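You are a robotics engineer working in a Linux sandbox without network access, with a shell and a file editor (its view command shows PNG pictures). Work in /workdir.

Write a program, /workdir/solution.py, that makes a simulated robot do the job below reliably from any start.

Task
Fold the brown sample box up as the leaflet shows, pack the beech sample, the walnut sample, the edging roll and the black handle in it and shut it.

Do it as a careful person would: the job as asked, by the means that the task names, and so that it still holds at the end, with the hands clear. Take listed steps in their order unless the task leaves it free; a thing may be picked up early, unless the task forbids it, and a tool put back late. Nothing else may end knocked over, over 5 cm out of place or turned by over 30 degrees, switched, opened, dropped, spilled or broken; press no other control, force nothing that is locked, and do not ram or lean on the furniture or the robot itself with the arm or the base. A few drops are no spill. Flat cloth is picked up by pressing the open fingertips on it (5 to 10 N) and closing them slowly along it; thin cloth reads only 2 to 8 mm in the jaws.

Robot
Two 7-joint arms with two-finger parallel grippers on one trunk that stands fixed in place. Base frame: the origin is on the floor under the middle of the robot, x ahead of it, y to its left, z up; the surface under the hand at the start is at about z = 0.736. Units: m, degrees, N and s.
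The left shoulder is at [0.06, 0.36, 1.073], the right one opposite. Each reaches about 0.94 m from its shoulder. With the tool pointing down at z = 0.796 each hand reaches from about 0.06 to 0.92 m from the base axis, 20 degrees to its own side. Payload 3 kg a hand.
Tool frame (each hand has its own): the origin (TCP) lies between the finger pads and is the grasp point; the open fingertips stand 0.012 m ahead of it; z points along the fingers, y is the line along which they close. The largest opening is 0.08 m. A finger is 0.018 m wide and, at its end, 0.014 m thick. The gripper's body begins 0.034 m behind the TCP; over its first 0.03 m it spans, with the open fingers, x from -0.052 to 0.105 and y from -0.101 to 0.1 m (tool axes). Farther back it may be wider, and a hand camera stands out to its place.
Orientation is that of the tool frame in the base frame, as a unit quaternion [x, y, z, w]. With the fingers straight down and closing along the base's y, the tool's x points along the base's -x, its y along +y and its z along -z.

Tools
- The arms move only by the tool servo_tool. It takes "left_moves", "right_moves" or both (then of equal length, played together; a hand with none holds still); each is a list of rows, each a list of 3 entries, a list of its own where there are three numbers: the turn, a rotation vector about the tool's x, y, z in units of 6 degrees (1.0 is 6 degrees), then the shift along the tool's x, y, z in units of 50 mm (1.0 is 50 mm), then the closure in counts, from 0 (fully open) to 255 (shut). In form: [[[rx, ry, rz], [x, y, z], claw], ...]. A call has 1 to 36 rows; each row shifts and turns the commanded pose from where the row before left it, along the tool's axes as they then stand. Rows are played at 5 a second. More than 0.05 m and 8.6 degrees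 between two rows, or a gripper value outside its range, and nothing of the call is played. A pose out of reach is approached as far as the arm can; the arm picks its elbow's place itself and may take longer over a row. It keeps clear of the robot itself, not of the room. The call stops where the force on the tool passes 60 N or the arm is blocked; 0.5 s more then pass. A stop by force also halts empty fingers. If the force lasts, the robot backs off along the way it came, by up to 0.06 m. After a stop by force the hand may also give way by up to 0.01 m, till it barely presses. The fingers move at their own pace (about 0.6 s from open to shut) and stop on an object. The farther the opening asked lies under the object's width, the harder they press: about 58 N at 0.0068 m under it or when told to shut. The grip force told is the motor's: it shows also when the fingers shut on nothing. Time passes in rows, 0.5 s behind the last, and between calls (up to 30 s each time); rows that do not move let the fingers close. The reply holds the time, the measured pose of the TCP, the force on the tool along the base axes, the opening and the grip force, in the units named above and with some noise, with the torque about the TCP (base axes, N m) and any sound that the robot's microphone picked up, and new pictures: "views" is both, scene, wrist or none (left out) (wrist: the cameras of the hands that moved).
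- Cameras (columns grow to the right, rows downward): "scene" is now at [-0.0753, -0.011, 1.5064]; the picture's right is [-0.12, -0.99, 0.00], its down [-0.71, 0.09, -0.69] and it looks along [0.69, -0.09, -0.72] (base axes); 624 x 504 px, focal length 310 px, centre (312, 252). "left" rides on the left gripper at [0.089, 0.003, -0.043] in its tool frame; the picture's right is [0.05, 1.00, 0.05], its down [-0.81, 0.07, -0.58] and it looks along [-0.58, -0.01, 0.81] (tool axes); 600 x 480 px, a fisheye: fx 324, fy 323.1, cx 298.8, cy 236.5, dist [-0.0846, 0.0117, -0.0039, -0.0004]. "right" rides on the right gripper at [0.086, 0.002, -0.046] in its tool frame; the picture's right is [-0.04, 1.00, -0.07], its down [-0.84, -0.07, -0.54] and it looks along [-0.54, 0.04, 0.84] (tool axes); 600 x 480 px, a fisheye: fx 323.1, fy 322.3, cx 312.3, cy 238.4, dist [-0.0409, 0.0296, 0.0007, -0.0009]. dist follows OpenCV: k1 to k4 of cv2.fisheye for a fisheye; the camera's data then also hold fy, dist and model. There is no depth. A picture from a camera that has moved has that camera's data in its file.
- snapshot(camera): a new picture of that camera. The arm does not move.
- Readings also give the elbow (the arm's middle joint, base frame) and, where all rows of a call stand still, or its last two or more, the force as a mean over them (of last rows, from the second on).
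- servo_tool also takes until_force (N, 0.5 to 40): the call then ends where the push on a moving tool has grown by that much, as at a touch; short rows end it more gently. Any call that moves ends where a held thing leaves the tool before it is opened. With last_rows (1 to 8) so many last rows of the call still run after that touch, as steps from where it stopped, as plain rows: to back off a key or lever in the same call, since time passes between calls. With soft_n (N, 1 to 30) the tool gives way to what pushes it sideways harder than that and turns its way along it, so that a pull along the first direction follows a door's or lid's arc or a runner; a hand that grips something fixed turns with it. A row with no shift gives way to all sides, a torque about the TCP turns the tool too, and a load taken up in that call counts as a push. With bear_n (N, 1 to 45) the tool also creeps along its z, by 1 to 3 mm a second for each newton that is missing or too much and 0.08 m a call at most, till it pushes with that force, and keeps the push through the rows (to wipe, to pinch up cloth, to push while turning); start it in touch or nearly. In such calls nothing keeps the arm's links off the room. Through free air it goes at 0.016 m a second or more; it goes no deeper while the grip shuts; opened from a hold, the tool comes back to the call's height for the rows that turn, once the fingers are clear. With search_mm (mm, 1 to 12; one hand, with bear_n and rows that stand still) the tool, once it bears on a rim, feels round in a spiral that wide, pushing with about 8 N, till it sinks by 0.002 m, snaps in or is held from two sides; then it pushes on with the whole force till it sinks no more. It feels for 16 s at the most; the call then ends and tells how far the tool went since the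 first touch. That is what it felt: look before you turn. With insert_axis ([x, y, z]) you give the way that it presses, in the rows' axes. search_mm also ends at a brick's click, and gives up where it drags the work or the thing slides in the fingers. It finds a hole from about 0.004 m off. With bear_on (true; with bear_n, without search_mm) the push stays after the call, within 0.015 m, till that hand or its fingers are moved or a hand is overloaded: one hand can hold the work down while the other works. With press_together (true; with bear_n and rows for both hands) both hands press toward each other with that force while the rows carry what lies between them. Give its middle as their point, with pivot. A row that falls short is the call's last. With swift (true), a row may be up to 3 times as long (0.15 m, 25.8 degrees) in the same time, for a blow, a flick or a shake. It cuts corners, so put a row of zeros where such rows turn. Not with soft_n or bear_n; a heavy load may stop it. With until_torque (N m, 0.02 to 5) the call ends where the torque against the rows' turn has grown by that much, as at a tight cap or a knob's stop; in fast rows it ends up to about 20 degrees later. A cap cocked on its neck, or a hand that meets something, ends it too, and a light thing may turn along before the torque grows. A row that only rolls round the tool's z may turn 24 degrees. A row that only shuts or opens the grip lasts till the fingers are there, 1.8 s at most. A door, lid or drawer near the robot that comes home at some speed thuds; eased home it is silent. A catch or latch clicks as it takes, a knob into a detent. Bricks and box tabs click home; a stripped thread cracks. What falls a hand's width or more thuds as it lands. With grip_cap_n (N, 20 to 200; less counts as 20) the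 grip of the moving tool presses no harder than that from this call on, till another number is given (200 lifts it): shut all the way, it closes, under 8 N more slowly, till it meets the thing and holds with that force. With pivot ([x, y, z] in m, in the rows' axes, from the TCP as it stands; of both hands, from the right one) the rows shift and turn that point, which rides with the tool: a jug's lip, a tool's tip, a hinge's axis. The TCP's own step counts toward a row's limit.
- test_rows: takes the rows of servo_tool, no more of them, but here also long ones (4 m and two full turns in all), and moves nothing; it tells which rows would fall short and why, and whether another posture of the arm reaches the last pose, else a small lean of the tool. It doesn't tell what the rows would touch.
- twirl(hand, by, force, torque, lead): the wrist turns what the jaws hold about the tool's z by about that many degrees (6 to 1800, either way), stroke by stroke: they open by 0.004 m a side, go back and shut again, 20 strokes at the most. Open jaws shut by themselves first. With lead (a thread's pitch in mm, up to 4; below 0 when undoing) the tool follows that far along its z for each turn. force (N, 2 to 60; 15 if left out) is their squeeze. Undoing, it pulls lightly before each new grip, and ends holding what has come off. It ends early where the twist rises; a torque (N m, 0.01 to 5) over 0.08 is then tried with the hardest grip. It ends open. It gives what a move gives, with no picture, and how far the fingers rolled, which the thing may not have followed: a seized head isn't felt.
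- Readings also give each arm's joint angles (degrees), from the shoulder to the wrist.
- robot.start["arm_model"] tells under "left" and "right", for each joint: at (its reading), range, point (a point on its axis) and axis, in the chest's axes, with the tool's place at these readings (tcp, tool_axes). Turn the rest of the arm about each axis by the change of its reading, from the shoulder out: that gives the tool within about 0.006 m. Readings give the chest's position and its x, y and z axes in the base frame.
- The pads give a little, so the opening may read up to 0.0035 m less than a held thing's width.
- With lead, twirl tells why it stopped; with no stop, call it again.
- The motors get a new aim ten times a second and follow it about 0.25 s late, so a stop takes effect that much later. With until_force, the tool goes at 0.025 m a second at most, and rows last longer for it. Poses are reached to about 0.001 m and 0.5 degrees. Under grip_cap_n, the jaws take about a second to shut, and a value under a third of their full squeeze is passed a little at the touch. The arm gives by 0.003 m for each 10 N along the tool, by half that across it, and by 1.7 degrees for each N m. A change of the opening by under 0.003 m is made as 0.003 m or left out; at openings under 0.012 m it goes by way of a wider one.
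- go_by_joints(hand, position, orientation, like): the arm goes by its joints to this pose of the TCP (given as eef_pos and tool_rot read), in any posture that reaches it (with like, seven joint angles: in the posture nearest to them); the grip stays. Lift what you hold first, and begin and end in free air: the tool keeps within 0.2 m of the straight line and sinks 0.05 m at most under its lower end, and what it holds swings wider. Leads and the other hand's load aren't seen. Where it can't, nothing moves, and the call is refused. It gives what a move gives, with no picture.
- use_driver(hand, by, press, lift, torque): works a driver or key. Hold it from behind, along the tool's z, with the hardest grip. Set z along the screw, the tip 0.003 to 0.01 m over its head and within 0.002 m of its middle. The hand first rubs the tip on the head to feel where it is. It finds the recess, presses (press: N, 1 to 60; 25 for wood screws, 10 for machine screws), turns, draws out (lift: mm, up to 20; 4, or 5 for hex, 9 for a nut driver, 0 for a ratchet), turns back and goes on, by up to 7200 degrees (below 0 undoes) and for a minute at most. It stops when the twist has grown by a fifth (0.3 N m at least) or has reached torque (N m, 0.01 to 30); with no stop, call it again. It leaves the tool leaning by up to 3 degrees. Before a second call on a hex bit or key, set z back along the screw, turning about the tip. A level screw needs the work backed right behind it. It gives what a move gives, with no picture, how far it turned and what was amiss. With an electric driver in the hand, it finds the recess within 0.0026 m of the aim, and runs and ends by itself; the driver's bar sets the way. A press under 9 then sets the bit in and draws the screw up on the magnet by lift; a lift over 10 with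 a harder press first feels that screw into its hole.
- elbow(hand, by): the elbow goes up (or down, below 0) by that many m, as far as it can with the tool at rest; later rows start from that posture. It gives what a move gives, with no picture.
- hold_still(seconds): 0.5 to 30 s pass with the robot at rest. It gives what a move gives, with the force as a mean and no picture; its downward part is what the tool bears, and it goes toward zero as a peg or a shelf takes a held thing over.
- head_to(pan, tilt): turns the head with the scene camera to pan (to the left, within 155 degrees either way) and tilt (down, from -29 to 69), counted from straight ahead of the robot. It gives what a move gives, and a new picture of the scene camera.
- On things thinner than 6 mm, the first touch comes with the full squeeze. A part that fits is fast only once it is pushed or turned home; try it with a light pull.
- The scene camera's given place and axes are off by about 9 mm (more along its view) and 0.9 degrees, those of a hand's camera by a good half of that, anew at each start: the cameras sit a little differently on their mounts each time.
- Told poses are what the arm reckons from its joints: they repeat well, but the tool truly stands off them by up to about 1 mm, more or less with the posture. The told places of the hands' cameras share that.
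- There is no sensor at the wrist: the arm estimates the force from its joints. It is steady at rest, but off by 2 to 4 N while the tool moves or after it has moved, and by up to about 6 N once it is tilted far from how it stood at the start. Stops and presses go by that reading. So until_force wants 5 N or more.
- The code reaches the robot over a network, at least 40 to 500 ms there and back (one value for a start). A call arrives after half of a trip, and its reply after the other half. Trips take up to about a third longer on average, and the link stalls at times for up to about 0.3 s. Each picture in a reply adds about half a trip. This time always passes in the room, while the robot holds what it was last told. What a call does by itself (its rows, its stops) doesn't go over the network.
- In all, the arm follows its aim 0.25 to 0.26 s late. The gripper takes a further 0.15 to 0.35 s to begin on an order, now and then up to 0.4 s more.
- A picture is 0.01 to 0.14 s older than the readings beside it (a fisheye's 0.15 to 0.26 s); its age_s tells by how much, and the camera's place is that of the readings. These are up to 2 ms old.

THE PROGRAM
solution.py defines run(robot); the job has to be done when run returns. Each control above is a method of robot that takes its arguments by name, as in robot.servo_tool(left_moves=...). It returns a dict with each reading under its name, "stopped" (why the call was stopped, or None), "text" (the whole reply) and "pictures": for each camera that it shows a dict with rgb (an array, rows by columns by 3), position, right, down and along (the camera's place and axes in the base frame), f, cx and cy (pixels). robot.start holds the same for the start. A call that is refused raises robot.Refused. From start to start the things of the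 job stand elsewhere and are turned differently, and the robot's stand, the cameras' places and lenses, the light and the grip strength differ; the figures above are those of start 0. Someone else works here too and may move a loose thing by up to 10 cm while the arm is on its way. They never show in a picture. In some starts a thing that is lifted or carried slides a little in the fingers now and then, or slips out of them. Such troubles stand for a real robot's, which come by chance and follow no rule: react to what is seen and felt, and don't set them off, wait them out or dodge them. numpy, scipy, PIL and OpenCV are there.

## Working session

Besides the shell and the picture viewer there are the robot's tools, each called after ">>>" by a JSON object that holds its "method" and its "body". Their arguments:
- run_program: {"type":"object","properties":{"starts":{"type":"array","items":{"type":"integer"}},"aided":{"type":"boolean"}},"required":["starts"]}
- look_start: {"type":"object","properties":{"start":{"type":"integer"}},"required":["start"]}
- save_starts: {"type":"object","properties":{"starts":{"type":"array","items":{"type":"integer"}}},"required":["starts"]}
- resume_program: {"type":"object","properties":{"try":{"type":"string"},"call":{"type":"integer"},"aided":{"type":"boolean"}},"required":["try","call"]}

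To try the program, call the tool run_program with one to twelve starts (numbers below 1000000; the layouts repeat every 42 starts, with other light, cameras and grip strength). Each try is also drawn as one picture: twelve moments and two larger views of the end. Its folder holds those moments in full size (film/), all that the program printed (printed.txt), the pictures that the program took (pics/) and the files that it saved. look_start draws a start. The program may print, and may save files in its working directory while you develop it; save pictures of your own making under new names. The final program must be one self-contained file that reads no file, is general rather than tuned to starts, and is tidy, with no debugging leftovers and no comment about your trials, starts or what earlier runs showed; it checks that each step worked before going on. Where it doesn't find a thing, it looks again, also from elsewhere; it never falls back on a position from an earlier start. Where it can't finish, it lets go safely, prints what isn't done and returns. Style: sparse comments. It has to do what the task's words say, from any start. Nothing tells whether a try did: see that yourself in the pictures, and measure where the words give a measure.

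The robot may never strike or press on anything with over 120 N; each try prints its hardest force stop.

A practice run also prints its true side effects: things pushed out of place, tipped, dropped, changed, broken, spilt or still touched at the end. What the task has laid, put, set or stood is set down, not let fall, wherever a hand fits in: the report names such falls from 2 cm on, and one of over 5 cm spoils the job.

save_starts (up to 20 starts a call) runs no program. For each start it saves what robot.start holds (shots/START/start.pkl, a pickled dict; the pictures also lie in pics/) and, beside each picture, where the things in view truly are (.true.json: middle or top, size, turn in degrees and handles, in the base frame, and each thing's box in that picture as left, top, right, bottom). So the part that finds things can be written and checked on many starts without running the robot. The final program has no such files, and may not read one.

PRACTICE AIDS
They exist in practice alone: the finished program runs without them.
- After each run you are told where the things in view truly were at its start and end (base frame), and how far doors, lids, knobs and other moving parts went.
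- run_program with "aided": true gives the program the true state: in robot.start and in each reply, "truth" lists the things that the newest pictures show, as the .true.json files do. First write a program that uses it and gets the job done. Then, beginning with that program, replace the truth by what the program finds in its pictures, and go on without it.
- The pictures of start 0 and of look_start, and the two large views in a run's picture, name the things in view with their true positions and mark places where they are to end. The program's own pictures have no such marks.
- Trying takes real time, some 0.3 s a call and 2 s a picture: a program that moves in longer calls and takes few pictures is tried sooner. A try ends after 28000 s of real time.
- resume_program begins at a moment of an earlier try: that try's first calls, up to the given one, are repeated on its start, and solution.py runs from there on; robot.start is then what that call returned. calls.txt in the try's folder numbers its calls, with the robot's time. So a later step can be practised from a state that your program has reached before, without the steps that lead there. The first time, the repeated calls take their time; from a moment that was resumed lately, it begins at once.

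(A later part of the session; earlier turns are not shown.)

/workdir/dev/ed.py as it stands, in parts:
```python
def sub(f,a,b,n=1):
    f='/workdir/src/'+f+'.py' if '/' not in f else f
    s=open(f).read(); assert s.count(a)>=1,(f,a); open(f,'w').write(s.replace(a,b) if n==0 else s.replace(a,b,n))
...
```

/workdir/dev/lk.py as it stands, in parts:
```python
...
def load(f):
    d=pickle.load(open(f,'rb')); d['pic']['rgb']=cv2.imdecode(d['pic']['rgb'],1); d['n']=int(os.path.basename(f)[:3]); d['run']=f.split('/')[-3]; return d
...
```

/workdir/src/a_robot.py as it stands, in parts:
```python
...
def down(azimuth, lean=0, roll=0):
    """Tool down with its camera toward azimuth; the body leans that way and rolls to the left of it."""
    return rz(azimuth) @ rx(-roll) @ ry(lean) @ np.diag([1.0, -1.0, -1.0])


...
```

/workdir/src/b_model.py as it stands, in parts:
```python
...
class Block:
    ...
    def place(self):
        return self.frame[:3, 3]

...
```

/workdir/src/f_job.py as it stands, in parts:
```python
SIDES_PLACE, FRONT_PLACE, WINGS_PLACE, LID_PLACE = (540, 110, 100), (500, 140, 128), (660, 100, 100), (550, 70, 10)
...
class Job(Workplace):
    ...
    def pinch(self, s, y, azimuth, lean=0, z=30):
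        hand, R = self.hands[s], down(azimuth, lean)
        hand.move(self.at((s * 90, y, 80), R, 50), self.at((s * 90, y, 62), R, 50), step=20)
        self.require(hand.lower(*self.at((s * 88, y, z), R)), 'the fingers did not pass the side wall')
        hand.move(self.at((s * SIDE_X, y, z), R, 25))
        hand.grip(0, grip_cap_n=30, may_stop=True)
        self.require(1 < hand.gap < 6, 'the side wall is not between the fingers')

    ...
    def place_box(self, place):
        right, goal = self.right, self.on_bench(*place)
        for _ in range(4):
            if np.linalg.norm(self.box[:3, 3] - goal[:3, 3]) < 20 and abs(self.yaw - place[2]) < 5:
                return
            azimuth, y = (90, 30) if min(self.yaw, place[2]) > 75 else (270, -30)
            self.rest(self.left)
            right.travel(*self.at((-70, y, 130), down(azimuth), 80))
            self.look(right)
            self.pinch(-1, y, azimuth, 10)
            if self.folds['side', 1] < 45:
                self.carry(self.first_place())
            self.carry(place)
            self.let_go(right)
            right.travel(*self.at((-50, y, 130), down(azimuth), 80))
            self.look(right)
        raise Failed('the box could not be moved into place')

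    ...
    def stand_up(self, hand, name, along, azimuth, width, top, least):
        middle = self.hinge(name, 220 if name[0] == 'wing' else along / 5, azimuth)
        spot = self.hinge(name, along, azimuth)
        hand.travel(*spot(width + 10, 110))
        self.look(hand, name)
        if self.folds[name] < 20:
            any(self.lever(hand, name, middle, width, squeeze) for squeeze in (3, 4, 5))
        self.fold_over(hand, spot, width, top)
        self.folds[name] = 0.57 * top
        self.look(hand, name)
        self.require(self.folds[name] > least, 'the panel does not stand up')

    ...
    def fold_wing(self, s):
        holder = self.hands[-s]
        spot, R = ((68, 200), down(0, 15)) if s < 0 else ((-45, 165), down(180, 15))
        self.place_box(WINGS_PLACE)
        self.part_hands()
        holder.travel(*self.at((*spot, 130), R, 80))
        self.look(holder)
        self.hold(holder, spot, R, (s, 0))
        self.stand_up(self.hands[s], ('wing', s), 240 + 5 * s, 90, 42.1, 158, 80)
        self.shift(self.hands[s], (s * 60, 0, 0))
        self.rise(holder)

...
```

```bash
cd /workdir && cat dev/d dev/p dev/build dev/ed.py; cat dev/dry.py; grep -n "def fold_wing" -A22 dev/src_v052/*job*.py
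```

```text
#!/bin/bash
cd /workdir; python3 dev/dry.py "$1" $2 | grep -v "^real\|^0 " | tr '\n' ' ' | sed 's/== /\n/g; s/ c[0-9]* t[0-9]*//g; s/making room//g; s/ding the sides//g; s/cing the blank//g; s/arms([34][0-9], [0-9]*)//g' | cut -c1-${3:-220}
#!/bin/bash
d=$(ls -d /workdir/runs/* | sort -V | tail -${1:-1})
for x in $d; do echo "== $x"; cat $x/log.txt 2>/dev/null || cat $x/printed.txt; done
#!/bin/bash
# build [extra python line]
cd /workdir; cat src/[a-y]_*.py src/z_dev.py > solution.py; echo "$1" >> solution.py; python3 -c "import ast;ast.parse(open('solution.py').read())"
def sub(f,a,b,n=1):
    f='/workdir/src/'+f+'.py' if '/' not in f else f
    s=open(f).read(); assert s.count(a)>=1,(f,a); open(f,'w').write(s.replace(a,b) if n==0 else s.replace(a,b,n))
def between(f,a,b,new):
    f='/workdir/src/'+f+'.py' if '/' not in f else f
    s=open(f).read(); i=s.index(a); j=s.index(b,i+1) if b else len(s); open(f,'w').write(s[:i]+new+s[j:])
import sys,os; sys.path.insert(0,'/workdir'); sys.path.insert(0,'/workdir/dev')
from solution import *
import solution as S, tr
class Fake:
    class Refused(Exception): pass
    def __init__(s,i): s.start=tr.start(i); s.i=i; s.r=dict(s.start,text='',stopped=None); s.rig=None
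    def hold_still(s,seconds): s.r['time_s']+=seconds; return dict(s.r)
    def snapshot(s,camera): return dict(s.r)
    def go_by_joints(s,**k): return dict(s.r)
    def servo_tool(s,**k):
        for h in (s.rig.left,s.rig.right):
            rows=k.get(h.name+'_moves'); T=h.pose
            if not rows: continue
            for r,t,c in rows:
                assert np.linalg.norm(t)<=1 and np.linalg.norm(r)<=8.6/6
                T=T@pose(np.array(t)*50,turn(np.array(r)*6))
            q=h.posture(T); n=len(rows)
            if q is None: log('  ! no ik',s.rig.n,h.name,T[:3,3],round(heading(T)))
            else: s.r[h.name+'_joint angles']=q
            s.r[h.name+'_eef_pos']=T[:3,3]/1000; s.r[h.name+'_tool_rot']=Rotation.from_matrix(T[:3,:3]).as_quat(); s.r[h.name+'_finger_gap']=max(0.08*(1-c/255),0.005)
        s.r['time_s']+=0.7+0.2*n
        return dict(s.r)
class DryJob(Job):
    stage=''
    def __init__(s,r): super().__init__(r); r.rig=s.rig
    def require(s,ok,msg):
        if not ok and ('reached' in msg or 'room' in msg): raise Failed(msg)
    def look(s,*a,**k): pass
    def sees_item(s,hand,name): return True
    def stand_back(s): raise RuntimeError(str(sys.exc_info()[1]))
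    def view(s,hand=None): pass
    def touch(s,hand,spot,R,jaw=60,level=3): hand.move(s.at((*spot,level+55),R,jaw),s.at((*spot,level),R,jaw,(9 if R[2,0]<-.05 else 0,0,12)))
    def hold(s,hand,spot,R,*a,**k):
        s.touch(hand,spot,R,level=k.get('level',3))
        if k.get('force')==22: w=s.on_bench(*s.first_place())[:3,3]-s.box[:3,3]; s.box=pose(w/np.linalg.norm(w)*20)@s.box; s.res.append('slide')
    def lever(s,hand,name,spot,width,squeeze): hand.move(spot(width+10,60),spot(width+10,0),spot(width,0),spot(width*.67,width*.74,7),spot(width+6,12,8)); return True
    def pick(s,hand,name,leans=(0,)):
        g=super().pick(hand,name,leans)
        if any(leans): s.res.append('%s:%.0f'%(hand.name[0]+name[:3],np.degrees(np.arcsin(-g[2,0]))))
        return g
    def survey(s):
        T=tr.truth(s.rig.robot.i); b=T['brown sample box']; z=1000*b['foot_top_z'][0]
        s.box=pose((1000*b['centre'][0],1000*b['centre'][1],z),rz(b['yaw'])); s.rest(s.left,s.right)
        s.items={n:true_item(T[n],z) for n in SLOTS}
        s.stand=stand_block(*pickle.load(open('/workdir/dev/stands.pkl','rb'))[s.rig.robot.i],z) if os.path.exists('/workdir/dev/stands.pkl') else stand_block(840,330,0,z)
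        s.right.travel(pose((620,0,z+200),down(280),TIP))
if __name__=='__main__':
    LOG[0]='/tmp/log.txt'
    for f in ('/tmp/log.txt','/tmp/trace.txt'): open(f,'w')
    for i in eval(sys.argv[1]):
        log('== start',i); run(Fake(i),DryJob,int(sys.argv[2]))
    print(open(LOG[0]).read())
298:    def fold_wings(self):
299-        left, right = self.left, self.right
300-        self.move_box(WINGS_PLACE, 90)
301-        right.travel(*self.at((-180, 220, 130), down(90)))
302-        left.travel(*self.at((68, 200, 130), down(0), 80))
303-        self.look(left)
304-        self.hold(left, (68, 200), down(0, 18), (-1, 0))
305-        self.stand_up(right, ('wing', -1), 235, 90, 42.1, 158, 92)
306-        self.rise(left)
307-        self.shift(left, (110, 30, 0))
308-        right.travel(*self.at((-50, 170, 130), down(180), 80))
309-        self.look(right, ('wing', -1))
310-        self.hold(right, (-50, 160), down(180, 15), (1, 0))
311-        self.stand_up(left, ('wing', 1), 245, 90, 42.1, 158, 92)
312-        self.rest(left)
313-        self.rise(right)
314-
315-    def fold_flap(self):
316-        left, right = self.left, self.right
317-        self.move_box(LID_PLACE, 270)
318-        right.travel(*self.at((0, 150, 130), down(270), 80))
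319-        self.look(right, ('wing', 1), ('wing', -1))
320-        self.hold(right, (0, 145), down(270, 10), (0, 1))
```

```bash
cd /workdir && cat dev/lk.py dev/v1.py dev/v3.py dev/v4.py; nproc; free -g
```

```text
import sys,glob,pickle,cv2,numpy as np,os
def load(f):
    d=pickle.load(open(f,'rb')); d['pic']['rgb']=cv2.imdecode(d['pic']['rgb'],1); d['n']=int(os.path.basename(f)[:3]); d['run']=f.split('/')[-3]; return d
def looks(run): return [load(f) for f in sorted(glob.glob(f'/workdir/runs/{run}/looks/*.pkl'))]
def sheet(ims,cols,size,name='/workdir/dev/a.png'):
    w,h=size; W=np.zeros((-(-len(ims)//cols)*h,cols*w,3),np.uint8)
    for i,(im,t) in enumerate(ims):
        im=cv2.resize(np.ascontiguousarray(im),size,interpolation=cv2.INTER_AREA if im.shape[1]>w else cv2.INTER_CUBIC); cv2.putText(im,t,(3,12),0,0.42,(255,255,0)); W[i//cols*h:i//cols*h+h,i%cols*w:i%cols*w+w]=im
    cv2.imwrite(name,W[...,::-1])
if __name__=='__main__':
    L=looks(sys.argv[1]); a,b=int(sys.argv[2]),int(sys.argv[3]); c=int(sys.argv[4])
    sheet([(d['pic']['rgb'][::-1,::-1] if d['hand'] else d['pic']['rgb'],'%d %s %s'%(d['n'],d['hand'],d['kind'])) for d in L if a<=d['n']<=b],c,(1560//c,1248//c))
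import sys,time; sys.path.insert(0,'/workdir/dev'); sys.path.insert(0,'/workdir')
from lk import *
from solution import *
FLAT=dict.fromkeys(PANELS,0.0)
def hidden(d):
    out=[]
    for h,(T,g) in d['poses'].items():
        for b in finger_blocks(g)+(BODY+BRACKET)*(h!=d['hand']): out.append(apply(T,shell(*(np.array(b)+(-4,4)),spacing=30)))
    return out
def view(d,mount=np.eye(4)): return View(d['pic'],mount,hidden(d))
def tbox(d):
    x=true_pose(d)
    return None if x is None else pose((1000*x[0],1000*x[1],0),rz(x[2]))
def err(T,d):
    t=tbox(d)
    if t is None: return np.full(3,np.nan)
    e=inverse(t)@T; return np.array([*e[:2,3],heading(e)])
def draw(v,marks,k=1):
    im=cv2.resize(v.lens['rgb'],None,fx=k,fy=k,interpolation=cv2.INTER_CUBIC); im=np.clip(im*(110/np.mean(im)),0,255).astype(np.uint8)
    im[cv2.resize(v.clear,None,fx=k,fy=k)==0]//=2
    for p,m in zip(v.project(marks[:,:3]),marks): cv2.circle(im,tuple(np.round(((p+.5)*k-.5)*4).astype(int).tolist()),5,(0,255,255) if m[6] else (0,255,0),-1,cv2.LINE_AA,2)
    return im[::-1,::-1] if 'dist' in v.lens else im
def calib(L,verbose=True):
    z=[d for d in L if d['kind']=='survey'][0]['box'][2,3]; t0=time.time()
    sc=view(L[0]); fm=box_marks(FLAT,1000*UP)
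    B,s=locate(sc,fm,pose((600,120,736)),300,15,np.arange(0,360,6),3.0)
    S,ss=locate(sc,STAND_MARKS,pose((850,150,736)),300,12,np.arange(-12,13,4),2.0)
    V={h:[view(d) for d in L if d['hand']==h and d['kind'] in ('blank','survey')] for h in ('left','right')}
    B0=B.copy(); B[2,3]=z; t1=time.time(); B,c=calibrate(V,B)
    if verbose: print(L[0]['run'],'scene',err(B0,L[0]),'%.2f'%s,'stand',S[:2,3],'%.1f %.2f'%(heading(S),ss),'cal',err(B,L[1]),'%.2f'%c,'t %.1f %.1f'%(t1-t0,time.time()-t1),*[np.r_[V[h][0].mount[:3,3],turn_vector(V[h][0].mount[:3,:3])] for h in V])
    return B,V,sc,S
if __name__=='__main__':
    acc=0;w=0; X,Y=np.meshgrid(np.arange(-145,145,.36),np.arange(-195,335,.36),indexing='ij')
    for r in ('052_start0','052_start3','052_start5','052_start11'):
        L=looks(r); B,V,sc,S=calib(L)
        for v in V['left']+V['right']:
            P=apply(B,np.dstack([X,Y,X*0+3])); px=v.project(P); k=sample(v.clear,px)/np.linalg.norm(P-v.frame[:3,3],axis=2)**4
            acc=acc+sample(v.colour[...,1]-np.median(sample(v.colour[...,1],px)[k>0]),px)*k; w=w+k
    im=cv2.cvtColor(np.clip(np.exp(acc/w)*170,0,255).astype(np.uint8),cv2.COLOR_GRAY2BGR); np.save('/tmp/mosaic.npy',acc/w)
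    for m in box_marks(FLAT,1000*UP,spacing=3): cv2.circle(im,(int(round((m[1]+195)/.36)),int(round((m[0]+145)/.36))),1,(0,0,255),-1)
    cv2.imwrite('/workdir/dev/a.png',im)
import sys; sys.path.insert(0,'/workdir/dev')
from v1 import *
RUNS=[os.path.basename(r) for r in sorted(glob.glob('/workdir/runs/05[34]_*')) if 'start18' not in r]
def data(r):
    f='/tmp/data_%s.pkl'%r; L=looks(r)
    if not os.path.exists(f):
        H=[d for d in L if d['stage']=='finding the things' and d['kind'] in('hover','look')]
        B=[d for d in L if d['kind']=='find_item'][0]['box']
        V={h:[v for v in [view(d) for d in H if d['hand']==h] if len(agreement(v,moved(B,FLAT_MARKS)))>70] for h in ('left','right')}
        B,c=calibrate(V,B); print(r,[len(v) for v in V.values()],err(B,H[0]),'%.2f'%c)
        pickle.dump((B,{h:V[h][0].mount for h in V}),open(f,'wb'))
    B,M=pickle.load(open(f,'rb'))
    for d in L: d['mount']=M.get(d['hand'],np.eye(4))
    return L,B
if __name__=='__main__':
    ims=[]
    X,Y=np.meshgrid(np.arange(980,400,-1.8),np.arange(170,-530,-1.8),indexing='ij')
    for r in RUNS:
        L,B=data(r); acc=0; w=1e-20
        for d in L:
            if d['kind']=='hover' and d['hand']=='right':
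                v=view(d,d['mount']); P=np.dstack([X,Y,X*0+B[2,3]+17]); p=v.project(P); k=(sample(v.clear,p)/np.linalg.norm(P-v.frame[:3,3],axis=2)**4)[...,None]
                acc=acc+sample(v.colour,p)*k; w=w+k
        im=np.exp(acc/w)-12; ims.append((np.clip(im*120/np.median(im),0,255).astype(np.uint8),r))
    sheet(ims[:12],4,X.shape[::-1])
import sys; sys.path.insert(0,'/workdir/dev')
from v3 import *
def ierr(b,t,n):
    e=inverse(t.frame)@b.frame; return np.array([*e[:2,3],0 if 'roll' in n else wrap(heading(e),0,360 if 'handle' in n else 180),b.size[0]-t.size[0]])
def prep(r):
    L,B=data(r); H=[d for d in L if d['kind']=='hover' and d['hand']=='right' and d['stage']=='finding the things']; V=[view(d,d['mount']) for d in H]
    plan=Plan(V,B[2,3]+16); card=plan.colour_at(apply(B,shell((-70,70),(-70,70),(0,1)))); plan.bench=plan.colour_at(shell((400,800),(-250,-50),(B[2,3],B[2,3]+1)))
    return L,B,V,plan,card
if __name__=='__main__':
  for r in RUNS:
    t0=time.time(); L,B,V,plan,card=prep(r); T=[d for d in L if d['stage']=='finding the things'][-1]['T']
    S,_=locate(view(L[0]),STAND_MARKS,pose((850,150,B[2,3])),300,12,np.arange(-12,13,4),2.0); st=stand_block(*S[:2,3],heading(S),B[2,3]); out=r[9:]
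    def allowed(p):
        c=sample(cv2.blur(plan.colour,(5,5)),plan.project(circle(p,55)))
        return st.distance(p[None])>5 and (np.linalg.norm((c-plan.bench)/(0.6,0.06,0.06),axis=1)<1).mean()>0.3
    for n in ITEMS:
        t=true_item(T[n],B[2,3]); b,s=search_item(V,plan,n,B[2,3],card,allowed)
        wrong=max([(sc,bb.place[:2].round()) for bb,sc in ALL[1:] if np.linalg.norm(bb.place-t.place)>25]+[(0,'')],key=lambda x:x[0])
        out+=' | %s %.2f/%.2f %s'%(n[:2],s,wrong[0],b and ierr(b,t,n).round().astype(int))+(str(wrong[1]) if wrong[0]>s-.2 else '')
    print(out,'%.0fs'%(time.time()-t0))
2
               total        used        free      shared  buff/cache   available
Mem:               3           0           3           0           0           3
Swap:              0           0           0
```

```bash
cd /workdir && python3 - <<'E'
import sys; sys.path.insert(0,'dev')
from ed import *
sub('f_job',"((68, 200), down(0, 15)) if s < 0","((68, 200), down(0, 18)) if s < 0")
sub('f_job',"220 if name[0] == 'wing' else along / 5","along / 5 if name[0] == 'side' else along")
E
dev/build "HELP=True;RETRY=False"; dev/d "[0,15]" 17 900; sed -n '175,190p;203,212p' /tmp/trace.txt | cut -c1-60
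```

```text
start 0 1  rbla:-42 2  3  4 lding the ears 5 lding the ears 6 lding the ears 7 lding the ears 8 the front wall grips(8, 155) 9  the lid wings arms(29, 185) 10  the lid wings grips(10, 198) 11 g the lid flap 12  the back wall 13 e beech sample 14  walnut sample 15 he edging roll 16 e black handle 17 utting the box 
start 15 1  redg:-0 2  3  4 lding the ears 5 lding the ears 6 lding the ears 7 lding the ears 8 the front wall grips(8, 155) 9  the lid wings arms(28, 185) 10  the lid wings grips(10, 198) 11 g the lid flap stand(-2, 209) 12  the back wall 13 e beech sample 14  walnut sample 15 he edging roll 16 e black handle 17 utting the box  
175 pinch servo t321 r:g5.0
176 carry servo t324
177 let_go servo t325
178 rise servo t326
179 travel servo t327
180 part_hands servo t328
181 travel servo t331
182 touch servo t333
183 travel servo t334 r:g5.0
184 lever servo t336
185 fold_over servo t342
186 fold_over servo t343
187 fold_over hold_ t350
188 fold_over servo t352
189 fold_over servo t354
190 fold_wing servo t355
203 fold_wing servo t387
204 rise servo t388
205 run hold_ t389
206 rise servo t389
207 rest servo t392
208 travel servo t395
209 pinch servo t396
210 lower servo t399
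211 pinch servo t400
212 pinch servo t401 r:g5.0
```

```bash
cd /workdir && grep -n "def move_box" -A16 dev/src_v052/*job*.py; python3 -c "
import pickle,numpy as np
s=pickle.load(open('dev/stands.pkl','rb')); 
print([(i,)+tuple(np.round(s[i]).astype(int).tolist()) for i in range(42)])"
```

```text
290:    def move_box(self, place, azimuth):
291-        right = self.right
292-        right.travel(*self.at((-70, 0, 130), down(azimuth), 80))
293-        self.look(right)
294-        self.pinch(-1, 0, azimuth)
295-        self.carry(place)
296-        self.let_go(right)
297-
298-    def fold_wings(self):
299-        left, right = self.left, self.right
300-        self.move_box(WINGS_PLACE, 90)
301-        right.travel(*self.at((-180, 220, 130), down(90)))
302-        left.travel(*self.at((68, 200, 130), down(0), 80))
303-        self.look(left)
304-        self.hold(left, (68, 200), down(0, 18), (-1, 0))
305-        self.stand_up(right, ('wing', -1), 235, 90, 42.1, 158, 92)
306-        self.rise(left)
[(0, 840, 120, -5), (1, 855, 187, 2), (2, 851, 255, 4), (3, 877, 59, 4), (4, 831, 224, 4), (5, 850, 200, 0), (6, 919, 127, -7), (7, 843, 174, -10), (8, 850, 280, 1), (9, 809, 320, 7), (10, 806, 176, 7), (11, 854, 214, 4), (12, 906, 199, -1), (13, 879, 262, 3), (14, 824, 338, 8), (15, 808, 163, -10), (16, 799, 239, 12), (17, 880, 245, 7), (18, 782, 244, 6), (19, 891, 219, -1), (20, 867, 170, -3), (21, 869, 312, 5), (22, 879, 30, 2), (23, 917, 10, 0), (24, 857, 323, -2), (25, 810, 215, 4), (26, 788, 303, -6), (27, 910, 103, -3), (28, 895, 186, -1), (29, 800, 313, 2), (30, 916, 93, 0), (31, 860, 200, 7), (32, 817, 98, -6), (33, 828, 252, 4), (34, 870, 102, -2), (35, 870, 182, -5), (36, 919, 69, -4), (37, 811, 271, -1), (38, 819, 206, 0), (39, 831, 126, -2), (40, 873, 48, -3), (41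, 791, 337, 6)]
```

```bash
cd /workdir && python3 - <<'E'
import sys; sys.path.insert(0,'dev')
from ed import *
sub('f_job',"""            azimuth, y = (90, 30) if min(self.yaw, place[2]) > 75 else (270, -30)
""","""            azimuth, y = (90, 30) if min(self.yaw, place[2]) > 75 else (270, -30)
            y, lean = (y, 10) if place is SIDES_PLACE else (0, 0)
""")
sub('f_job',"self.pinch(-1, y, azimuth, 10)","self.pinch(-1, y, azimuth, lean)")
E
dev/build "HELP=True;RETRY=False"; dev/d "[15,18,26,32,10]" 17 1900 | sed 's/[0-9]* lding the ears//g'
```

```text
start 15 1  redg:-0 2  3      8 the front wall grips(8, 155) 9  the lid wings arms(28, 185) 10  the lid wings grips(10, 198) 11 g the lid flap 12  the back wall 13 e beech sample 14  walnut sample 15 he edging roll 16 e black handle 17 utting the box 
start 18 1  rbee:18 rwal:-0 redg:-0 2  3      8 the front wall grips(8, 183) 9  the lid wings arms(27, 213) 10  the lid wings grips(10, 226) 11 g the lid flap 12  the back wall 13 e beech sample 14  walnut sample 15 he edging roll 16 e black handle 17 utting the box 
start 26 1  rbee:-0 rwal:-0 2  3      8 the front wall grips(8, 169) 9  the lid wings arms(27, 199) 10  the lid wings grips(10, 212) 11 g the lid flap 12  the back wall 13 e beech sample 14  walnut sample 15 he edging roll 16 e black handle 17 utting the box 
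start 32 1  redg:-0 2  3      8 the front wall grips(8, 155) 9  the lid wings arms(27, 185) 10  the lid wings grips(10, 198) 11 g the lid flap 12  the back wall 13 e beech sample 14  walnut sample 15 he edging roll 16 e black handle 17 utting the box 
start 10 1  rbee:18 2  3      8 the front wall grips(8, 155) 9  the lid wings arms(28, 185) 10  the lid wings grips(10, 198) 11 g the lid flap 12  the back wall 13 e beech sample 14  walnut sample 15 he edging roll 16 e black handle 17 utting the box  
```

>>> {"method": "run_program", "body": {"starts": [0,3,9,15,2,21], "aided": true}}

```text
start 0: the program ran to its end; ended at 802 s after 463 calls; force stops 0; side effects: none; picture: runs/055_start0/film.png
truly, at the start (base frame, m): brown sample box middle [0.551, 0.012, 0.737], turned 82.0 degrees; beech sample middle [0.739, -0.143, 0.745], turned -3.0 degrees; brown sample box inside top [0.549, 0.012, 0.738], turned 82.0 degrees; walnut sample middle [0.663, -0.218, 0.745], turned 61.0 degrees; edging roll middle [0.682, -0.309, 0.746], turned -154.0 degrees; black handle middle [0.889, -0.161, 0.742], turned 94.0 degrees; brown sample box right side middle [0.566, 0.122, 0.737], turned to 0.0 degrees (shut 90.0, open 0.0); brown sample box right front ear middle [0.672, 0.108, 0.737], turned to -0.0 degrees (shut 90.0, open 0.0); brown sample box right back ear middle [0.461, 0.136, 0.737], turned to 0.0 degrees (shut 90.0, open 0.0); brown sample box front wall middle [0.656, -0.002, 0.737], turned to -0.0 degrees (shut 90.0, open 0.0); brown sample box wall top middle [0.684, -0.006, 0.737], turned to -0.0 degrees (shut 90.0, open 0.0); brown sample box back wall middle [0.445, 0.026, 0.737], turned to -0.0 degrees (shut 90.0, open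 0.0); brown sample box inner wall middle [0.711, -0.01, 0.737], turned to 0.0 degrees (shut 90.0, open 0.0); brown sample box left side middle [0.536, -0.098, 0.737], turned to 0.0 degrees (shut 90.0, open 0.0); brown sample box left front ear middle [0.643, -0.112, 0.737], turned to -0.0 degrees (shut 90.0, open 0.0); brown sample box right lid wing middle [0.356, 0.14, 0.737], turned to 0.0 degrees (shut 90.0, open 0.0)
truly, at the end (base frame, m): brown sample box middle [0.549, 0.071, 0.737], turned 10.0 degrees; beech sample middle [0.526, 0.109, 0.748], turned 14.0 degrees; brown sample box inside top [0.548, 0.072, 0.738], turned 10.0 degrees; walnut sample middle [0.663, -0.218, 0.745], turned 61.0 degrees; edging roll middle [0.682, -0.309, 0.746], turned -154.0 degrees; black handle middle [0.784, -0.251, 0.742], turned 90.0 degrees; brown sample box wall top middle [0.563, -0.007, 0.786], turned to 87.6 degrees (shut 90.0, open 0.0); brown sample box inner wall middle [0.562, -0.003, 0.762], turned to 91.5 degrees (shut 90.0, open 0.0); brown sample box left side middle [0.464, 0.055, 0.762], turned to 90.2 degrees (shut 90.0, open 0.0); brown sample box right side middle [0.634, 0.086, 0.762], turned to 90.0 degrees (shut 90.0, open 0.0); brown sample box right back ear middle [0.593, 0.157, 0.761], turned to 92.0 degrees (shut 90.0, open 0.0); brown sample box left back ear middle [0.477, 0.138, 0.761], turned to 89.4 degrees (shut 90.0, open 0.0); brown sample box front wall middle [0.563, -0.01, 0.762], turned to 89.4 degrees (shut 90.0, open 0.0); brown sample box back wall middle [0.531, 0.169, 0.753], turned to 41.5 degrees (shut 90.0, open 0.0); brown sample box left front ear middle [0.506, -0.017, 0.761], turned to 89.6 degrees (shut 90.0, open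 0.0); brown sample box lid middle [0.518, 0.244, 0.82], turned to 0.1 degrees (shut 90.0, open 0.0)
truly, parts that move: brown sample box right side turns from 90 (shut) to 0 (open) degrees: 0 at the start, 0 to 151.6 on the way, 90 at the end; brown sample box right front ear turns from 90 (shut) to 0 (open) degrees: -0 at the start, -47.8 to 147.4 on the way, 89.6 at the end; brown sample box right back ear turns from 90 (shut) to 0 (open) degrees: 0 at the start, -47.8 to 156.3 on the way, 92 at the end; brown sample box front wall turns from 90 (shut) to 0 (open) degrees: -0 at the start, -1.3 to 90.9 on the way, 89.4 at the end; brown sample box wall top turns from 90 (shut) to 0 (open) degrees: -0 at the start, -1.4 to 97.3 on the way, 87.6 at the end; brown sample box back wall turns from 90 (shut) to 0 (open) degrees: -0 at the start, -1.9 to 90.5 on the way, 41.5 at the end; brown sample box inner wall turns from 90 (shut) to 0 (open) degrees: 0 at the start, -1 to 112.2 on the way, 91.5 at the end; brown sample box left side turns from 90 (shut) to 0 (open) degrees: 0 at the start, 0 to 156.7 on the way, 90.2 at the end

start 3: the program ran to its end; ended at 993 s after 605 calls; force stops 0; side effects: none; picture: runs/055_start3/film.png
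truly, at the start (base frame, m): brown sample box middle [0.546, 0.1, 0.745], turned -14.0 degrees; beech sample middle [0.645, -0.274, 0.754], turned 6.0 degrees; brown sample box inside top [0.546, 0.102, 0.747], turned -14.0 degrees; walnut sample middle [0.691, -0.333, 0.754], turned -50.0 degrees; edging roll middle [0.67, -0.15, 0.753], turned -92.0 degrees; black handle middle [0.822, -0.26, 0.75], turned -165.0 degrees; brown sample box back wall middle [0.571, 0.203, 0.745], turned to -0.0 degrees (shut 90.0, open 0.0); brown sample box right back ear middle [0.679, 0.176, 0.745], turned to 0.0 degrees (shut 90.0, open 0.0); brown sample box right side middle [0.654, 0.074, 0.745], turned to 0.0 degrees (shut 90.0, open 0.0); brown sample box lid middle [0.595, 0.301, 0.745], turned to 0.0 degrees (shut 90.0, open 0.0); brown sample box left back ear middle [0.463, 0.229, 0.745], turned to 0.0 degrees (shut 90.0, open 0.0); brown sample box right lid wing middle [0.694, 0.28, 0.745], turned to 0.0 degrees (shut 90.0, open 0.0); brown sample box left side middle [0.438, 0.127, 0.745], turned to 0.0 degrees (shut 90.0, open 0.0); brown sample box left lid wing middle [0.498, 0.329, 0.745], turned to 0.0 degrees (shut 90.0, open 0.0); brown sample box front wall middle [0.521, -0.003, 0.745], turned to -0.0 degrees (shut 90.0, open 0.0); brown sample box right front ear middle [0.628, -0.031, 0.745], turned to -0.0 degrees (shut 90.0, open 0.0)
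truly, at the end (base frame, m): brown sample box middle [0.541, 0.071, 0.745], turned 10.0 degrees; beech sample middle [0.521, 0.105, 0.757], turned 14.0 degrees; brown sample box inside top [0.541, 0.072, 0.747], turned 10.0 degrees; walnut sample middle [0.559, 0.044, 0.757], turned 25.0 degrees; edging roll middle [0.588, 0.101, 0.756], turned -135.0 degrees; black handle middle [0.5, 0.043, 0.753], turned 108.0 degrees; brown sample box wall top middle [0.555, -0.007, 0.795], turned to 89.1 degrees (shut 90.0, open 0.0); brown sample box front wall middle [0.555, -0.01, 0.77], turned to 89.4 degrees (shut 90.0, open 0.0); brown sample box inner wall middle [0.554, -0.003, 0.77], turned to 90.1 degrees (shut 90.0, open 0.0); brown sample box left front ear middle [0.498, -0.016, 0.77], turned to 89.6 degrees (shut 90.0, open 0.0); brown sample box right side middle [0.627, 0.085, 0.77], turned to 90.0 degrees (shut 90.0, open 0.0); brown sample box lid flap middle [0.531, 0.13, 0.943], turned to 48.0 degrees (shut 90.0, open 0.0); brown sample box left side middle [0.456, 0.056, 0.77], turned to 90.0 degrees (shut 90.0, open 0.0); brown sample box right lid wing middle [0.609, 0.159, 0.857], turned to 90.9 degrees (shut 90.0, open 0.0); brown sample box left lid wing middle [0.449, 0.132, 0.857], turned to 92.6 degrees (shut 90.0, open 0.0); brown sample box lid middle [0.525, 0.164, 0.859], turned to 51.5 degrees (shut 90.0, open 0.0)
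truly, parts that move: brown sample box back wall turns from 90 (shut) to 0 (open) degrees: -0 at the start, -2 to 90.6 on the way, 77.9 at the end; brown sample box right back ear turns from 90 (shut) to 0 (open) degrees: 0 at the start, -42.9 to 155.2 on the way, 89.2 at the end; brown sample box right side turns from 90 (shut) to 0 (open) degrees: 0 at the start, 0 to 150.3 on the way, 90 at the end; brown sample box lid turns from 90 (shut) to 0 (open) degrees: 0 at the start, -0.8 to 86 on the way, 51.5 at the end; brown sample box left back ear turns from 90 (shut) to 0 (open) degrees: 0 at the start, -58.4 to 154.1 on the way, 89.6 at the end; brown sample box right lid wing turns from 90 (shut) to 0 (open) degrees: 0 at the start, 0 to 153.8 on the way, 90.9 at the end; brown sample box left side turns from 90 (shut) to 0 (open) degrees: 0 at the start, 0 to 154.7 on the way, 90 at the end; brown sample box left lid wing turns from 90 (shut) to 0 (open) degrees: 0 at the start, 0 to 156.8 on the way, 92.6 at the end

start 9: the program ran to its end; ended at 1072 s after 660 calls; force stops 0; side effects: sb box lid is still touched; picture: runs/055_start9/film.png
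truly, at the start (base frame, m): brown sample box middle [0.644, 0.31, 0.744], turned 20.0 degrees; beech sample middle [0.509, -0.046, 0.752], turned -12.0 degrees; brown sample box inside top [0.644, 0.312, 0.745], turned 20.0 degrees; walnut sample middle [0.672, -0.044, 0.752], turned -61.0 degrees; edging roll middle [0.493, 0.08, 0.751], turned 45.0 degrees; black handle middle [0.738, -0.126, 0.748], turned -166.0 degrees; brown sample box left side middle [0.54, 0.272, 0.744], turned to 0.0 degrees (shut 90.0, open 0.0); brown sample box front wall middle [0.682, 0.211, 0.744], turned to -0.0 degrees (shut 90.0, open 0.0); brown sample box back wall middle [0.607, 0.41, 0.744], turned to -0.0 degrees (shut 90.0, open 0.0); brown sample box left front ear middle [0.578, 0.171, 0.744], turned to -0.0 degrees (shut 90.0, open 0.0); brown sample box wall top middle [0.691, 0.185, 0.744], turned to -0.0 degrees (shut 90.0, open 0.0); brown sample box right side middle [0.749, 0.349, 0.744], turned to 0.0 degrees (shut 90.0, open 0.0); brown sample box left back ear middle [0.504, 0.371, 0.744], turned to 0.0 degrees (shut 90.0, open 0.0); brown sample box inner wall middle [0.701, 0.159, 0.744], turned to 0.0 degrees (shut 90.0, open 0.0); brown sample box right front ear middle [0.786, 0.248, 0.744], turned to -0.0 degrees (shut 90.0, open 0.0); brown sample box right back ear middle [0.712, 0.448, 0.744], turned to 0.0 degrees (shut 90.0, open 0.0)
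truly, at the end (base frame, m): brown sample box middle [0.554, 0.064, 0.744], turned 10.0 degrees; beech sample middle [0.535, 0.102, 0.755], turned 14.0 degrees; edging roll middle [0.601, 0.098, 0.754], turned 2.0 degrees; black handle middle [0.515, 0.038, 0.751], turned 163.0 degrees; brown sample box lid middle [0.552, 0.078, 0.83], turned to 60.7 degrees (shut 90.0, open 0.0); brown sample box back wall middle [0.54, 0.144, 0.769], turned to 90.5 degrees (shut 90.0, open 0.0); brown sample box right back ear middle [0.599, 0.152, 0.768], turned to 90.1 degrees (shut 90.0, open 0.0); brown sample box left back ear middle [0.482, 0.131, 0.768], turned to 90.1 degrees (shut 90.0, open 0.0); brown sample box right lid wing middle [0.634, 0.081, 0.815], turned to 91.4 degrees (shut 90.0, open 0.0); brown sample box left lid wing middle [0.475, 0.052, 0.815], turned to 93.7 degrees (shut 90.0, open 0.0); brown sample box right side middle [0.64, 0.08, 0.769], turned to 89.7 degrees (shut 90.0, open 0.0); brown sample box left side middle [0.469, 0.049, 0.769], turned to 90.1 degrees (shut 90.0, open 0.0); brown sample box lid flap middle [0.567, -0.005, 0.857], turned to 58.3 degrees (shut 90.0, open 0.0); brown sample box wall top middle [0.568, -0.013, 0.793], turned to 86.9 degrees (shut 90.0, open 0.0); brown sample box inner wall middle [0.568, -0.009, 0.769], turned to 92.2 degrees (shut 90.0, open 0.0); brown sample box front wall middle [0.569, -0.016, 0.769], turned to 89.4 degrees (shut 90.0, open 0.0)
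truly, parts that move: brown sample box left side turns from 90 (shut) to 0 (open) degrees: 0 at the start, 0 to 157.6 on the way, 90.1 at the end; brown sample box front wall turns from 90 (shut) to 0 (open) degrees: -0 at the start, -1.2 to 90.9 on the way, 89.4 at the end; brown sample box back wall turns from 90 (shut) to 0 (open) degrees: -0 at the start, -1.9 to 90.5 on the way, 90.5 at the end; brown sample box left front ear turns from 90 (shut) to 0 (open) degrees: -0 at the start, -68.1 to 146.6 on the way, 89.6 at the end; brown sample box wall top turns from 90 (shut) to 0 (open) degrees: -0 at the start, -1.5 to 97.3 on the way, 86.9 at the end; brown sample box right side turns from 90 (shut) to 0 (open) degrees: 0 at the start, 0 to 151.7 on the way, 89.7 at the end; brown sample box left back ear turns from 90 (shut) to 0 (open) degrees: 0 at the start, -68 to 152.3 on the way, 90.1 at the end; brown sample box inner wall turns from 90 (shut) to 0 (open) degrees: 0 at the start, -1.5 to 113.4 on the way, 92.2 at the end

start 15: the program ran to its end; ended at 764 s after 448 calls; force stops 0; side effects: none; picture: runs/055_start15/film.png
truly, at the start (base frame, m): brown sample box middle [0.558, 0.191, 0.742], turned -29.0 degrees; beech sample middle [0.653, -0.187, 0.749], turned -7.0 degrees; brown sample box inside top [0.558, 0.192, 0.743], turned -29.0 degrees; walnut sample middle [0.643, -0.276, 0.749], turned 162.0 degrees; edging roll middle [0.685, -0.089, 0.749], turned -175.0 degrees; black handle middle [0.718, -0.299, 0.746], turned -28.0 degrees; brown sample box front wall middle [0.506, 0.098, 0.742], turned to -0.0 degrees (shut 90.0, open 0.0); brown sample box wall top middle [0.492, 0.073, 0.742], turned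 to -0.0 degrees (shut 90.0, open 0.0); brown sample box inner wall middle [0.479, 0.049, 0.742], turned to 0.0 degrees (shut 90.0, open 0.0); brown sample box right front ear middle [0.602, 0.043, 0.742], turned to -0.0 degrees (shut 90.0, open 0.0); brown sample box right side middle [0.655, 0.137, 0.742], turned to 0.0 degrees (shut 90.0, open 0.0); brown sample box left front ear middle [0.408, 0.151, 0.742], turned to -0.0 degrees (shut 90.0, open 0.0); brown sample box left side middle [0.46, 0.245, 0.742], turned to 0.0 degrees (shut 90.0, open 0.0); aerial coupler middle [0.454, -0.513, 0.759], turned -96.0 degrees; brown sample box back wall middle [0.609, 0.284, 0.742], turned to -0.0 degrees (shut 90.0, open 0.0); large grommet cover middle [0.522, -0.532, 0.758], turned -96.0 degrees
truly, at the end (base frame, m): brown sample box middle [0.552, 0.072, 0.742], turned 10.0 degrees; beech sample middle [0.529, 0.108, 0.752], turned 13.0 degrees; brown sample box inside top [0.551, 0.073, 0.743], turned 10.0 degrees; walnut sample middle [0.643, -0.276, 0.749], turned 162.0 degrees; edging roll middle [0.741, -0.094, 0.749], turned 171.0 degrees; black handle middle [0.718, -0.299, 0.746], turned -28.0 degrees; brown sample box wall top middle [0.565, -0.006, 0.791], turned to 90.2 degrees (shut 90.0, open 0.0); brown sample box inner wall middle [0.565, -0.002, 0.767], turned to 88.9 degrees (shut 90.0, open 0.0); brown sample box right side middle [0.637, 0.087, 0.766], turned to 90.3 degrees (shut 90.0, open 0.0); brown sample box left side middle [0.467, 0.057, 0.766], turned to 90.1 degrees (shut 90.0, open 0.0); brown sample box right back ear middle [0.596, 0.158, 0.766], turned to 90.9 degrees (shut 90.0, open 0.0); brown sample box left back ear middle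 [0.48, 0.139, 0.766], turned to 89.4 degrees (shut 90.0, open 0.0); brown sample box front wall middle [0.566, -0.009, 0.766], turned to 89.4 degrees (shut 90.0, open 0.0); brown sample box back wall middle [0.534, 0.17, 0.758], turned to 41.4 degrees (shut 90.0, open 0.0); brown sample box lid middle [0.521, 0.245, 0.825], turned to 0.1 degrees (shut 90.0, open 0.0); brown sample box right lid wing middle [0.603, 0.249, 0.841], turned to 92.4 degrees (shut 90.0, open 0.0)
truly, parts that move: brown sample box front wall turns from 90 (shut) to 0 (open) degrees: -0 at the start, -0 to 91 on the way, 89.4 at the end; brown sample box wall top turns from 90 (shut) to 0 (open) degrees: -0 at the start, -0 to 97.8 on the way, 90.2 at the end; brown sample box inner wall turns from 90 (shut) to 0 (open) degrees: 0 at the start, 0 to 112.6 on the way, 88.9 at the end; brown sample box right front ear turns from 90 (shut) to 0 (open) degrees: -0 at the start, -50.7 to 147.1 on the way, 89.6 at the end; brown sample box right side turns from 90 (shut) to 0 (open) degrees: 0 at the start, 0 to 152.4 on the way, 90.3 at the end; brown sample box left front ear turns from 90 (shut) to 0 (open) degrees: -0 at the start, -48.9 to 148.1 on the way, 89.6 at the end; brown sample box left side turns from 90 (shut) to 0 (open) degrees: 0 at the start, 0 to 151.9 on the way, 90.1 at the end; brown sample box back wall turns from 90 (shut) to 0 (open) degrees: -0 at the start, -1.9 to 90.3 on the way, 41.4 at the end

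start 2: the program ran to its end; ended at 1035 s after 613 calls; force stops 0; side effects: sb box lid is still touched; sb box flap is still touched; picture: runs/055_start2/film.png
truly, at the start (base frame, m): brown sample box middle [0.607, 0.265, 0.737], turned 20.0 degrees; beech sample middle [0.786, -0.261, 0.744], turned -108.0 degrees; brown sample box inside top [0.606, 0.266, 0.738], turned 20.0 degrees; walnut sample middle [0.629, 0.001, 0.744], turned 92.0 degrees; edging roll middle [0.824, 0.033, 0.744], turned -38.0 degrees; black handle middle [0.606, -0.103, 0.741], turned 167.0 degrees; brown sample box left side middle [0.502, 0.227, 0.737], turned to 0.0 degrees (shut 90.0, open 0.0); brown sample box left back ear middle [0.467, 0.327, 0.737], turned to 0.0 degrees (shut 90.0, open 0.0); brown sample box left front ear middle [0.538, 0.126, 0.737], turned to -0.0 degrees (shut 90.0, open 0.0); brown sample box back wall middle [0.571, 0.365, 0.737], turned to -0.0 degrees (shut 90.0, open 0.0); brown sample box front wall middle [0.642, 0.165, 0.737], turned to -0.0 degrees (shut 90.0, open 0.0); brown sample box wall top middle [0.652, 0.138, 0.737], turned to -0.0 degrees (shut 90.0, open 0.0); brown sample box inner wall middle [0.661, 0.113, 0.737], turned to 0.0 degrees (shut 90.0, open 0.0); brown sample box left lid wing middle [0.441, 0.429, 0.737], turned to 0.0 degrees (shut 90.0, open 0.0); brown sample box right side middle [0.711, 0.302, 0.737], turned to 0.0 degrees (shut 90.0, open 0.0); brown sample box lid middle [0.537, 0.46, 0.737], turned to 0.0 degrees (shut 90.0, open 0.0)
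truly, at the end (base frame, m): brown sample box middle [0.544, 0.068, 0.737], turned 9.0 degrees; brown sample box lid flap middle [0.556, -0.002, 0.808], turned to 89.2 degrees (shut 90.0, open 0.0); brown sample box wall top middle [0.557, -0.01, 0.786], turned to 89.0 degrees (shut 90.0, open 0.0); brown sample box lid middle [0.543, 0.076, 0.807], turned to 75.4 degrees (shut 90.0, open 0.0); brown sample box front wall middle [0.557, -0.013, 0.762], turned to 89.4 degrees (shut 90.0, open 0.0); brown sample box inner wall middle [0.556, -0.006, 0.762], turned to 90.2 degrees (shut 90.0, open 0.0); brown sample box back wall middle [0.531, 0.148, 0.762], turned to 89.0 degrees (shut 90.0, open 0.0); brown sample box left front ear middle [0.501, -0.019, 0.761], turned to 89.6 degrees (shut 90.0, open 0.0); brown sample box left back ear middle [0.473, 0.135, 0.761], turned to 89.5 degrees (shut 90.0, open 0.0); brown sample box right lid wing middle [0.624, 0.081, 0.789], turned to 93.4 degrees (shut 90.0, open 0.0); brown sample box left lid wing middle [0.464, 0.055, 0.789], turned to 93.2 degrees (shut 90.0, open 0.0); brown sample box right side middle [0.63, 0.082, 0.762], turned to 89.9 degrees (shut 90.0, open 0.0); brown sample box left side middle [0.459, 0.053, 0.762], turned to 90.3 degrees (shut 90.0, open 0.0); leaflet middle [0.936, 0.283, 0.868], turned -85.0 degrees; aerial coupler middle [0.582, -0.456, 0.754], turned -85.0 degrees
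truly, parts that move: brown sample box left side turns from 90 (shut) to 0 (open) degrees: 0 at the start, 0 to 157.3 on the way, 90.3 at the end; brown sample box left back ear turns from 90 (shut) to 0 (open) degrees: 0 at the start, -67.2 to 152 on the way, 89.5 at the end; brown sample box left front ear turns from 90 (shut) to 0 (open) degrees: -0 at the start, -67.3 to 149.5 on the way, 89.6 at the end; brown sample box back wall turns from 90 (shut) to 0 (open) degrees: -0 at the start, -1.9 to 90.5 on the way, 89 at the end; brown sample box front wall turns from 90 (shut) to 0 (open) degrees: -0 at the start, -0 to 90.8 on the way, 89.4 at the end; brown sample box wall top turns from 90 (shut) to 0 (open) degrees: -0 at the start, -0 to 97.3 on the way, 89 at the end; brown sample box inner wall turns from 90 (shut) to 0 (open) degrees: 0 at the start, 0 to 111.7 on the way, 90.2 at the end; brown sample box left lid wing turns from 90 (shut) to 0 (open) degrees: 0 at the start, 0 to 157.6 on the way, 93.2 at the end

start 21: the program ran to its end; ended at 1002 s after 581 calls; force stops 0; side effects: sb box lid is still touched; sb box flap is still touched; picture: runs/055_start21/film.png
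truly, at the start (base frame, m): brown sample box middle [0.664, 0.164, 0.736], turned 49.0 degrees; beech sample middle [0.64, -0.154, 0.744], turned 100.0 degrees; brown sample box inside top [0.662, 0.165, 0.738], turned 49.0 degrees; walnut sample middle [0.859, -0.021, 0.744], turned -130.0 degrees; edging roll middle [0.636, -0.044, 0.744], turned -147.0 degrees; black handle middle [0.759, -0.015, 0.744], turned -48.0 degrees; brown sample box back wall middle [0.584, 0.234, 0.736], turned to 0.0 degrees (shut 90.0, open 0.0); brown sample box right back ear middle [0.657, 0.317, 0.736], turned to 0.0 degrees (shut 90.0, open 0.0); brown sample box left back ear middle [0.511, 0.15, 0.736], turned to 0.0 degrees (shut 90.0, open 0.0); brown sample box lid middle [0.507, 0.3, 0.736], turned to 0.0 degrees (shut 90.0, open 0.0); brown sample box right side middle [0.737, 0.248, 0.736], turned to -0.0 degrees (shut 90.0, open 0.0); brown sample box left side middle [0.591, 0.08, 0.736], turned to 0.0 degrees (shut 90.0, open 0.0); brown sample box right lid wing middle [0.571, 0.378, 0.736], turned to 0.0 degrees (shut 90.0, open 0.0); brown sample box left lid wing middle [0.439, 0.226, 0.736], turned to 0.0 degrees (shut 90.0, open 0.0); aerial coupler middle [0.606, -0.434, 0.753], turned -85.0 degrees; large grommet cover middle [0.677, -0.439, 0.752], turned -85.0 degrees
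truly, at the end (base frame, m): brown sample box middle [0.545, 0.07, 0.736], turned 10.0 degrees; brown sample box lid flap middle [0.557, -0.001, 0.807], turned to 87.0 degrees (shut 90.0, open 0.0); brown sample box wall top middle [0.558, -0.007, 0.785], turned to 89.8 degrees (shut 90.0, open 0.0); brown sample box lid middle [0.543, 0.078, 0.806], turned to 74.0 degrees (shut 90.0, open 0.0); brown sample box front wall middle [0.559, -0.01, 0.761], turned to 89.4 degrees (shut 90.0, open 0.0); brown sample box inner wall middle [0.558, -0.003, 0.761], turned to 89.4 degrees (shut 90.0, open 0.0); brown sample box back wall middle [0.53, 0.15, 0.761], turned to 90.5 degrees (shut 90.0, open 0.0); brown sample box left front ear middle [0.502, -0.017, 0.761], turned to 89.6 degrees (shut 90.0, open 0.0); brown sample box left back ear middle [0.473, 0.137, 0.761], turned to 90.0 degrees (shut 90.0, open 0.0); brown sample box right lid wing middle [0.625, 0.084, 0.788], turned to 91.9 degrees (shut 90.0, open 0.0); brown sample box left lid wing middle [0.465, 0.055, 0.789], turned to 93.0 degrees (shut 90.0, open 0.0); brown sample box right side middle [0.63, 0.086, 0.761], turned to 90.0 degrees (shut 90.0, open 0.0); brown sample box left side middle [0.459, 0.055, 0.761], turned to 89.9 degrees (shut 90.0, open 0.0); aerial coupler middle [0.606, -0.434, 0.753], turned -85.0 degrees; large grommet cover middle [0.677, -0.439, 0.752], turned -85.0 degrees; leaflet middle [0.957, 0.307, 0.868], turned -85.0 degrees
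truly, parts that move: brown sample box back wall turns from 90 (shut) to 0 (open) degrees: 0 at the start, -1.9 to 90.5 on the way, 90.5 at the end; brown sample box right back ear turns from 90 (shut) to 0 (open) degrees: 0 at the start, -48.3 to 154.3 on the way, 90.8 at the end; brown sample box left back ear turns from 90 (shut) to 0 (open) degrees: 0 at the start, -53.7 to 153.3 on the way, 90 at the end; brown sample box lid turns from 90 (shut) to 0 (open) degrees: 0 at the start, -0.8 to 74.7 on the way, 74 at the end; brown sample box right side turns from 90 (shut) to 0 (open) degrees: -0 at the start, -0 to 151.7 on the way, 90 at the end; brown sample box left side turns from 90 (shut) to 0 (open) degrees: 0 at the start, 0 to 153.2 on the way, 89.9 at the end; brown sample box right lid wing turns from 90 (shut) to 0 (open) degrees: 0 at the start, 0 to 155.3 on the way, 91.9 at the end; brown sample box left lid wing turns from 90 (shut) to 0 (open) degrees: 0 at the start, 0 to 157.1 on the way, 93 at the end
```

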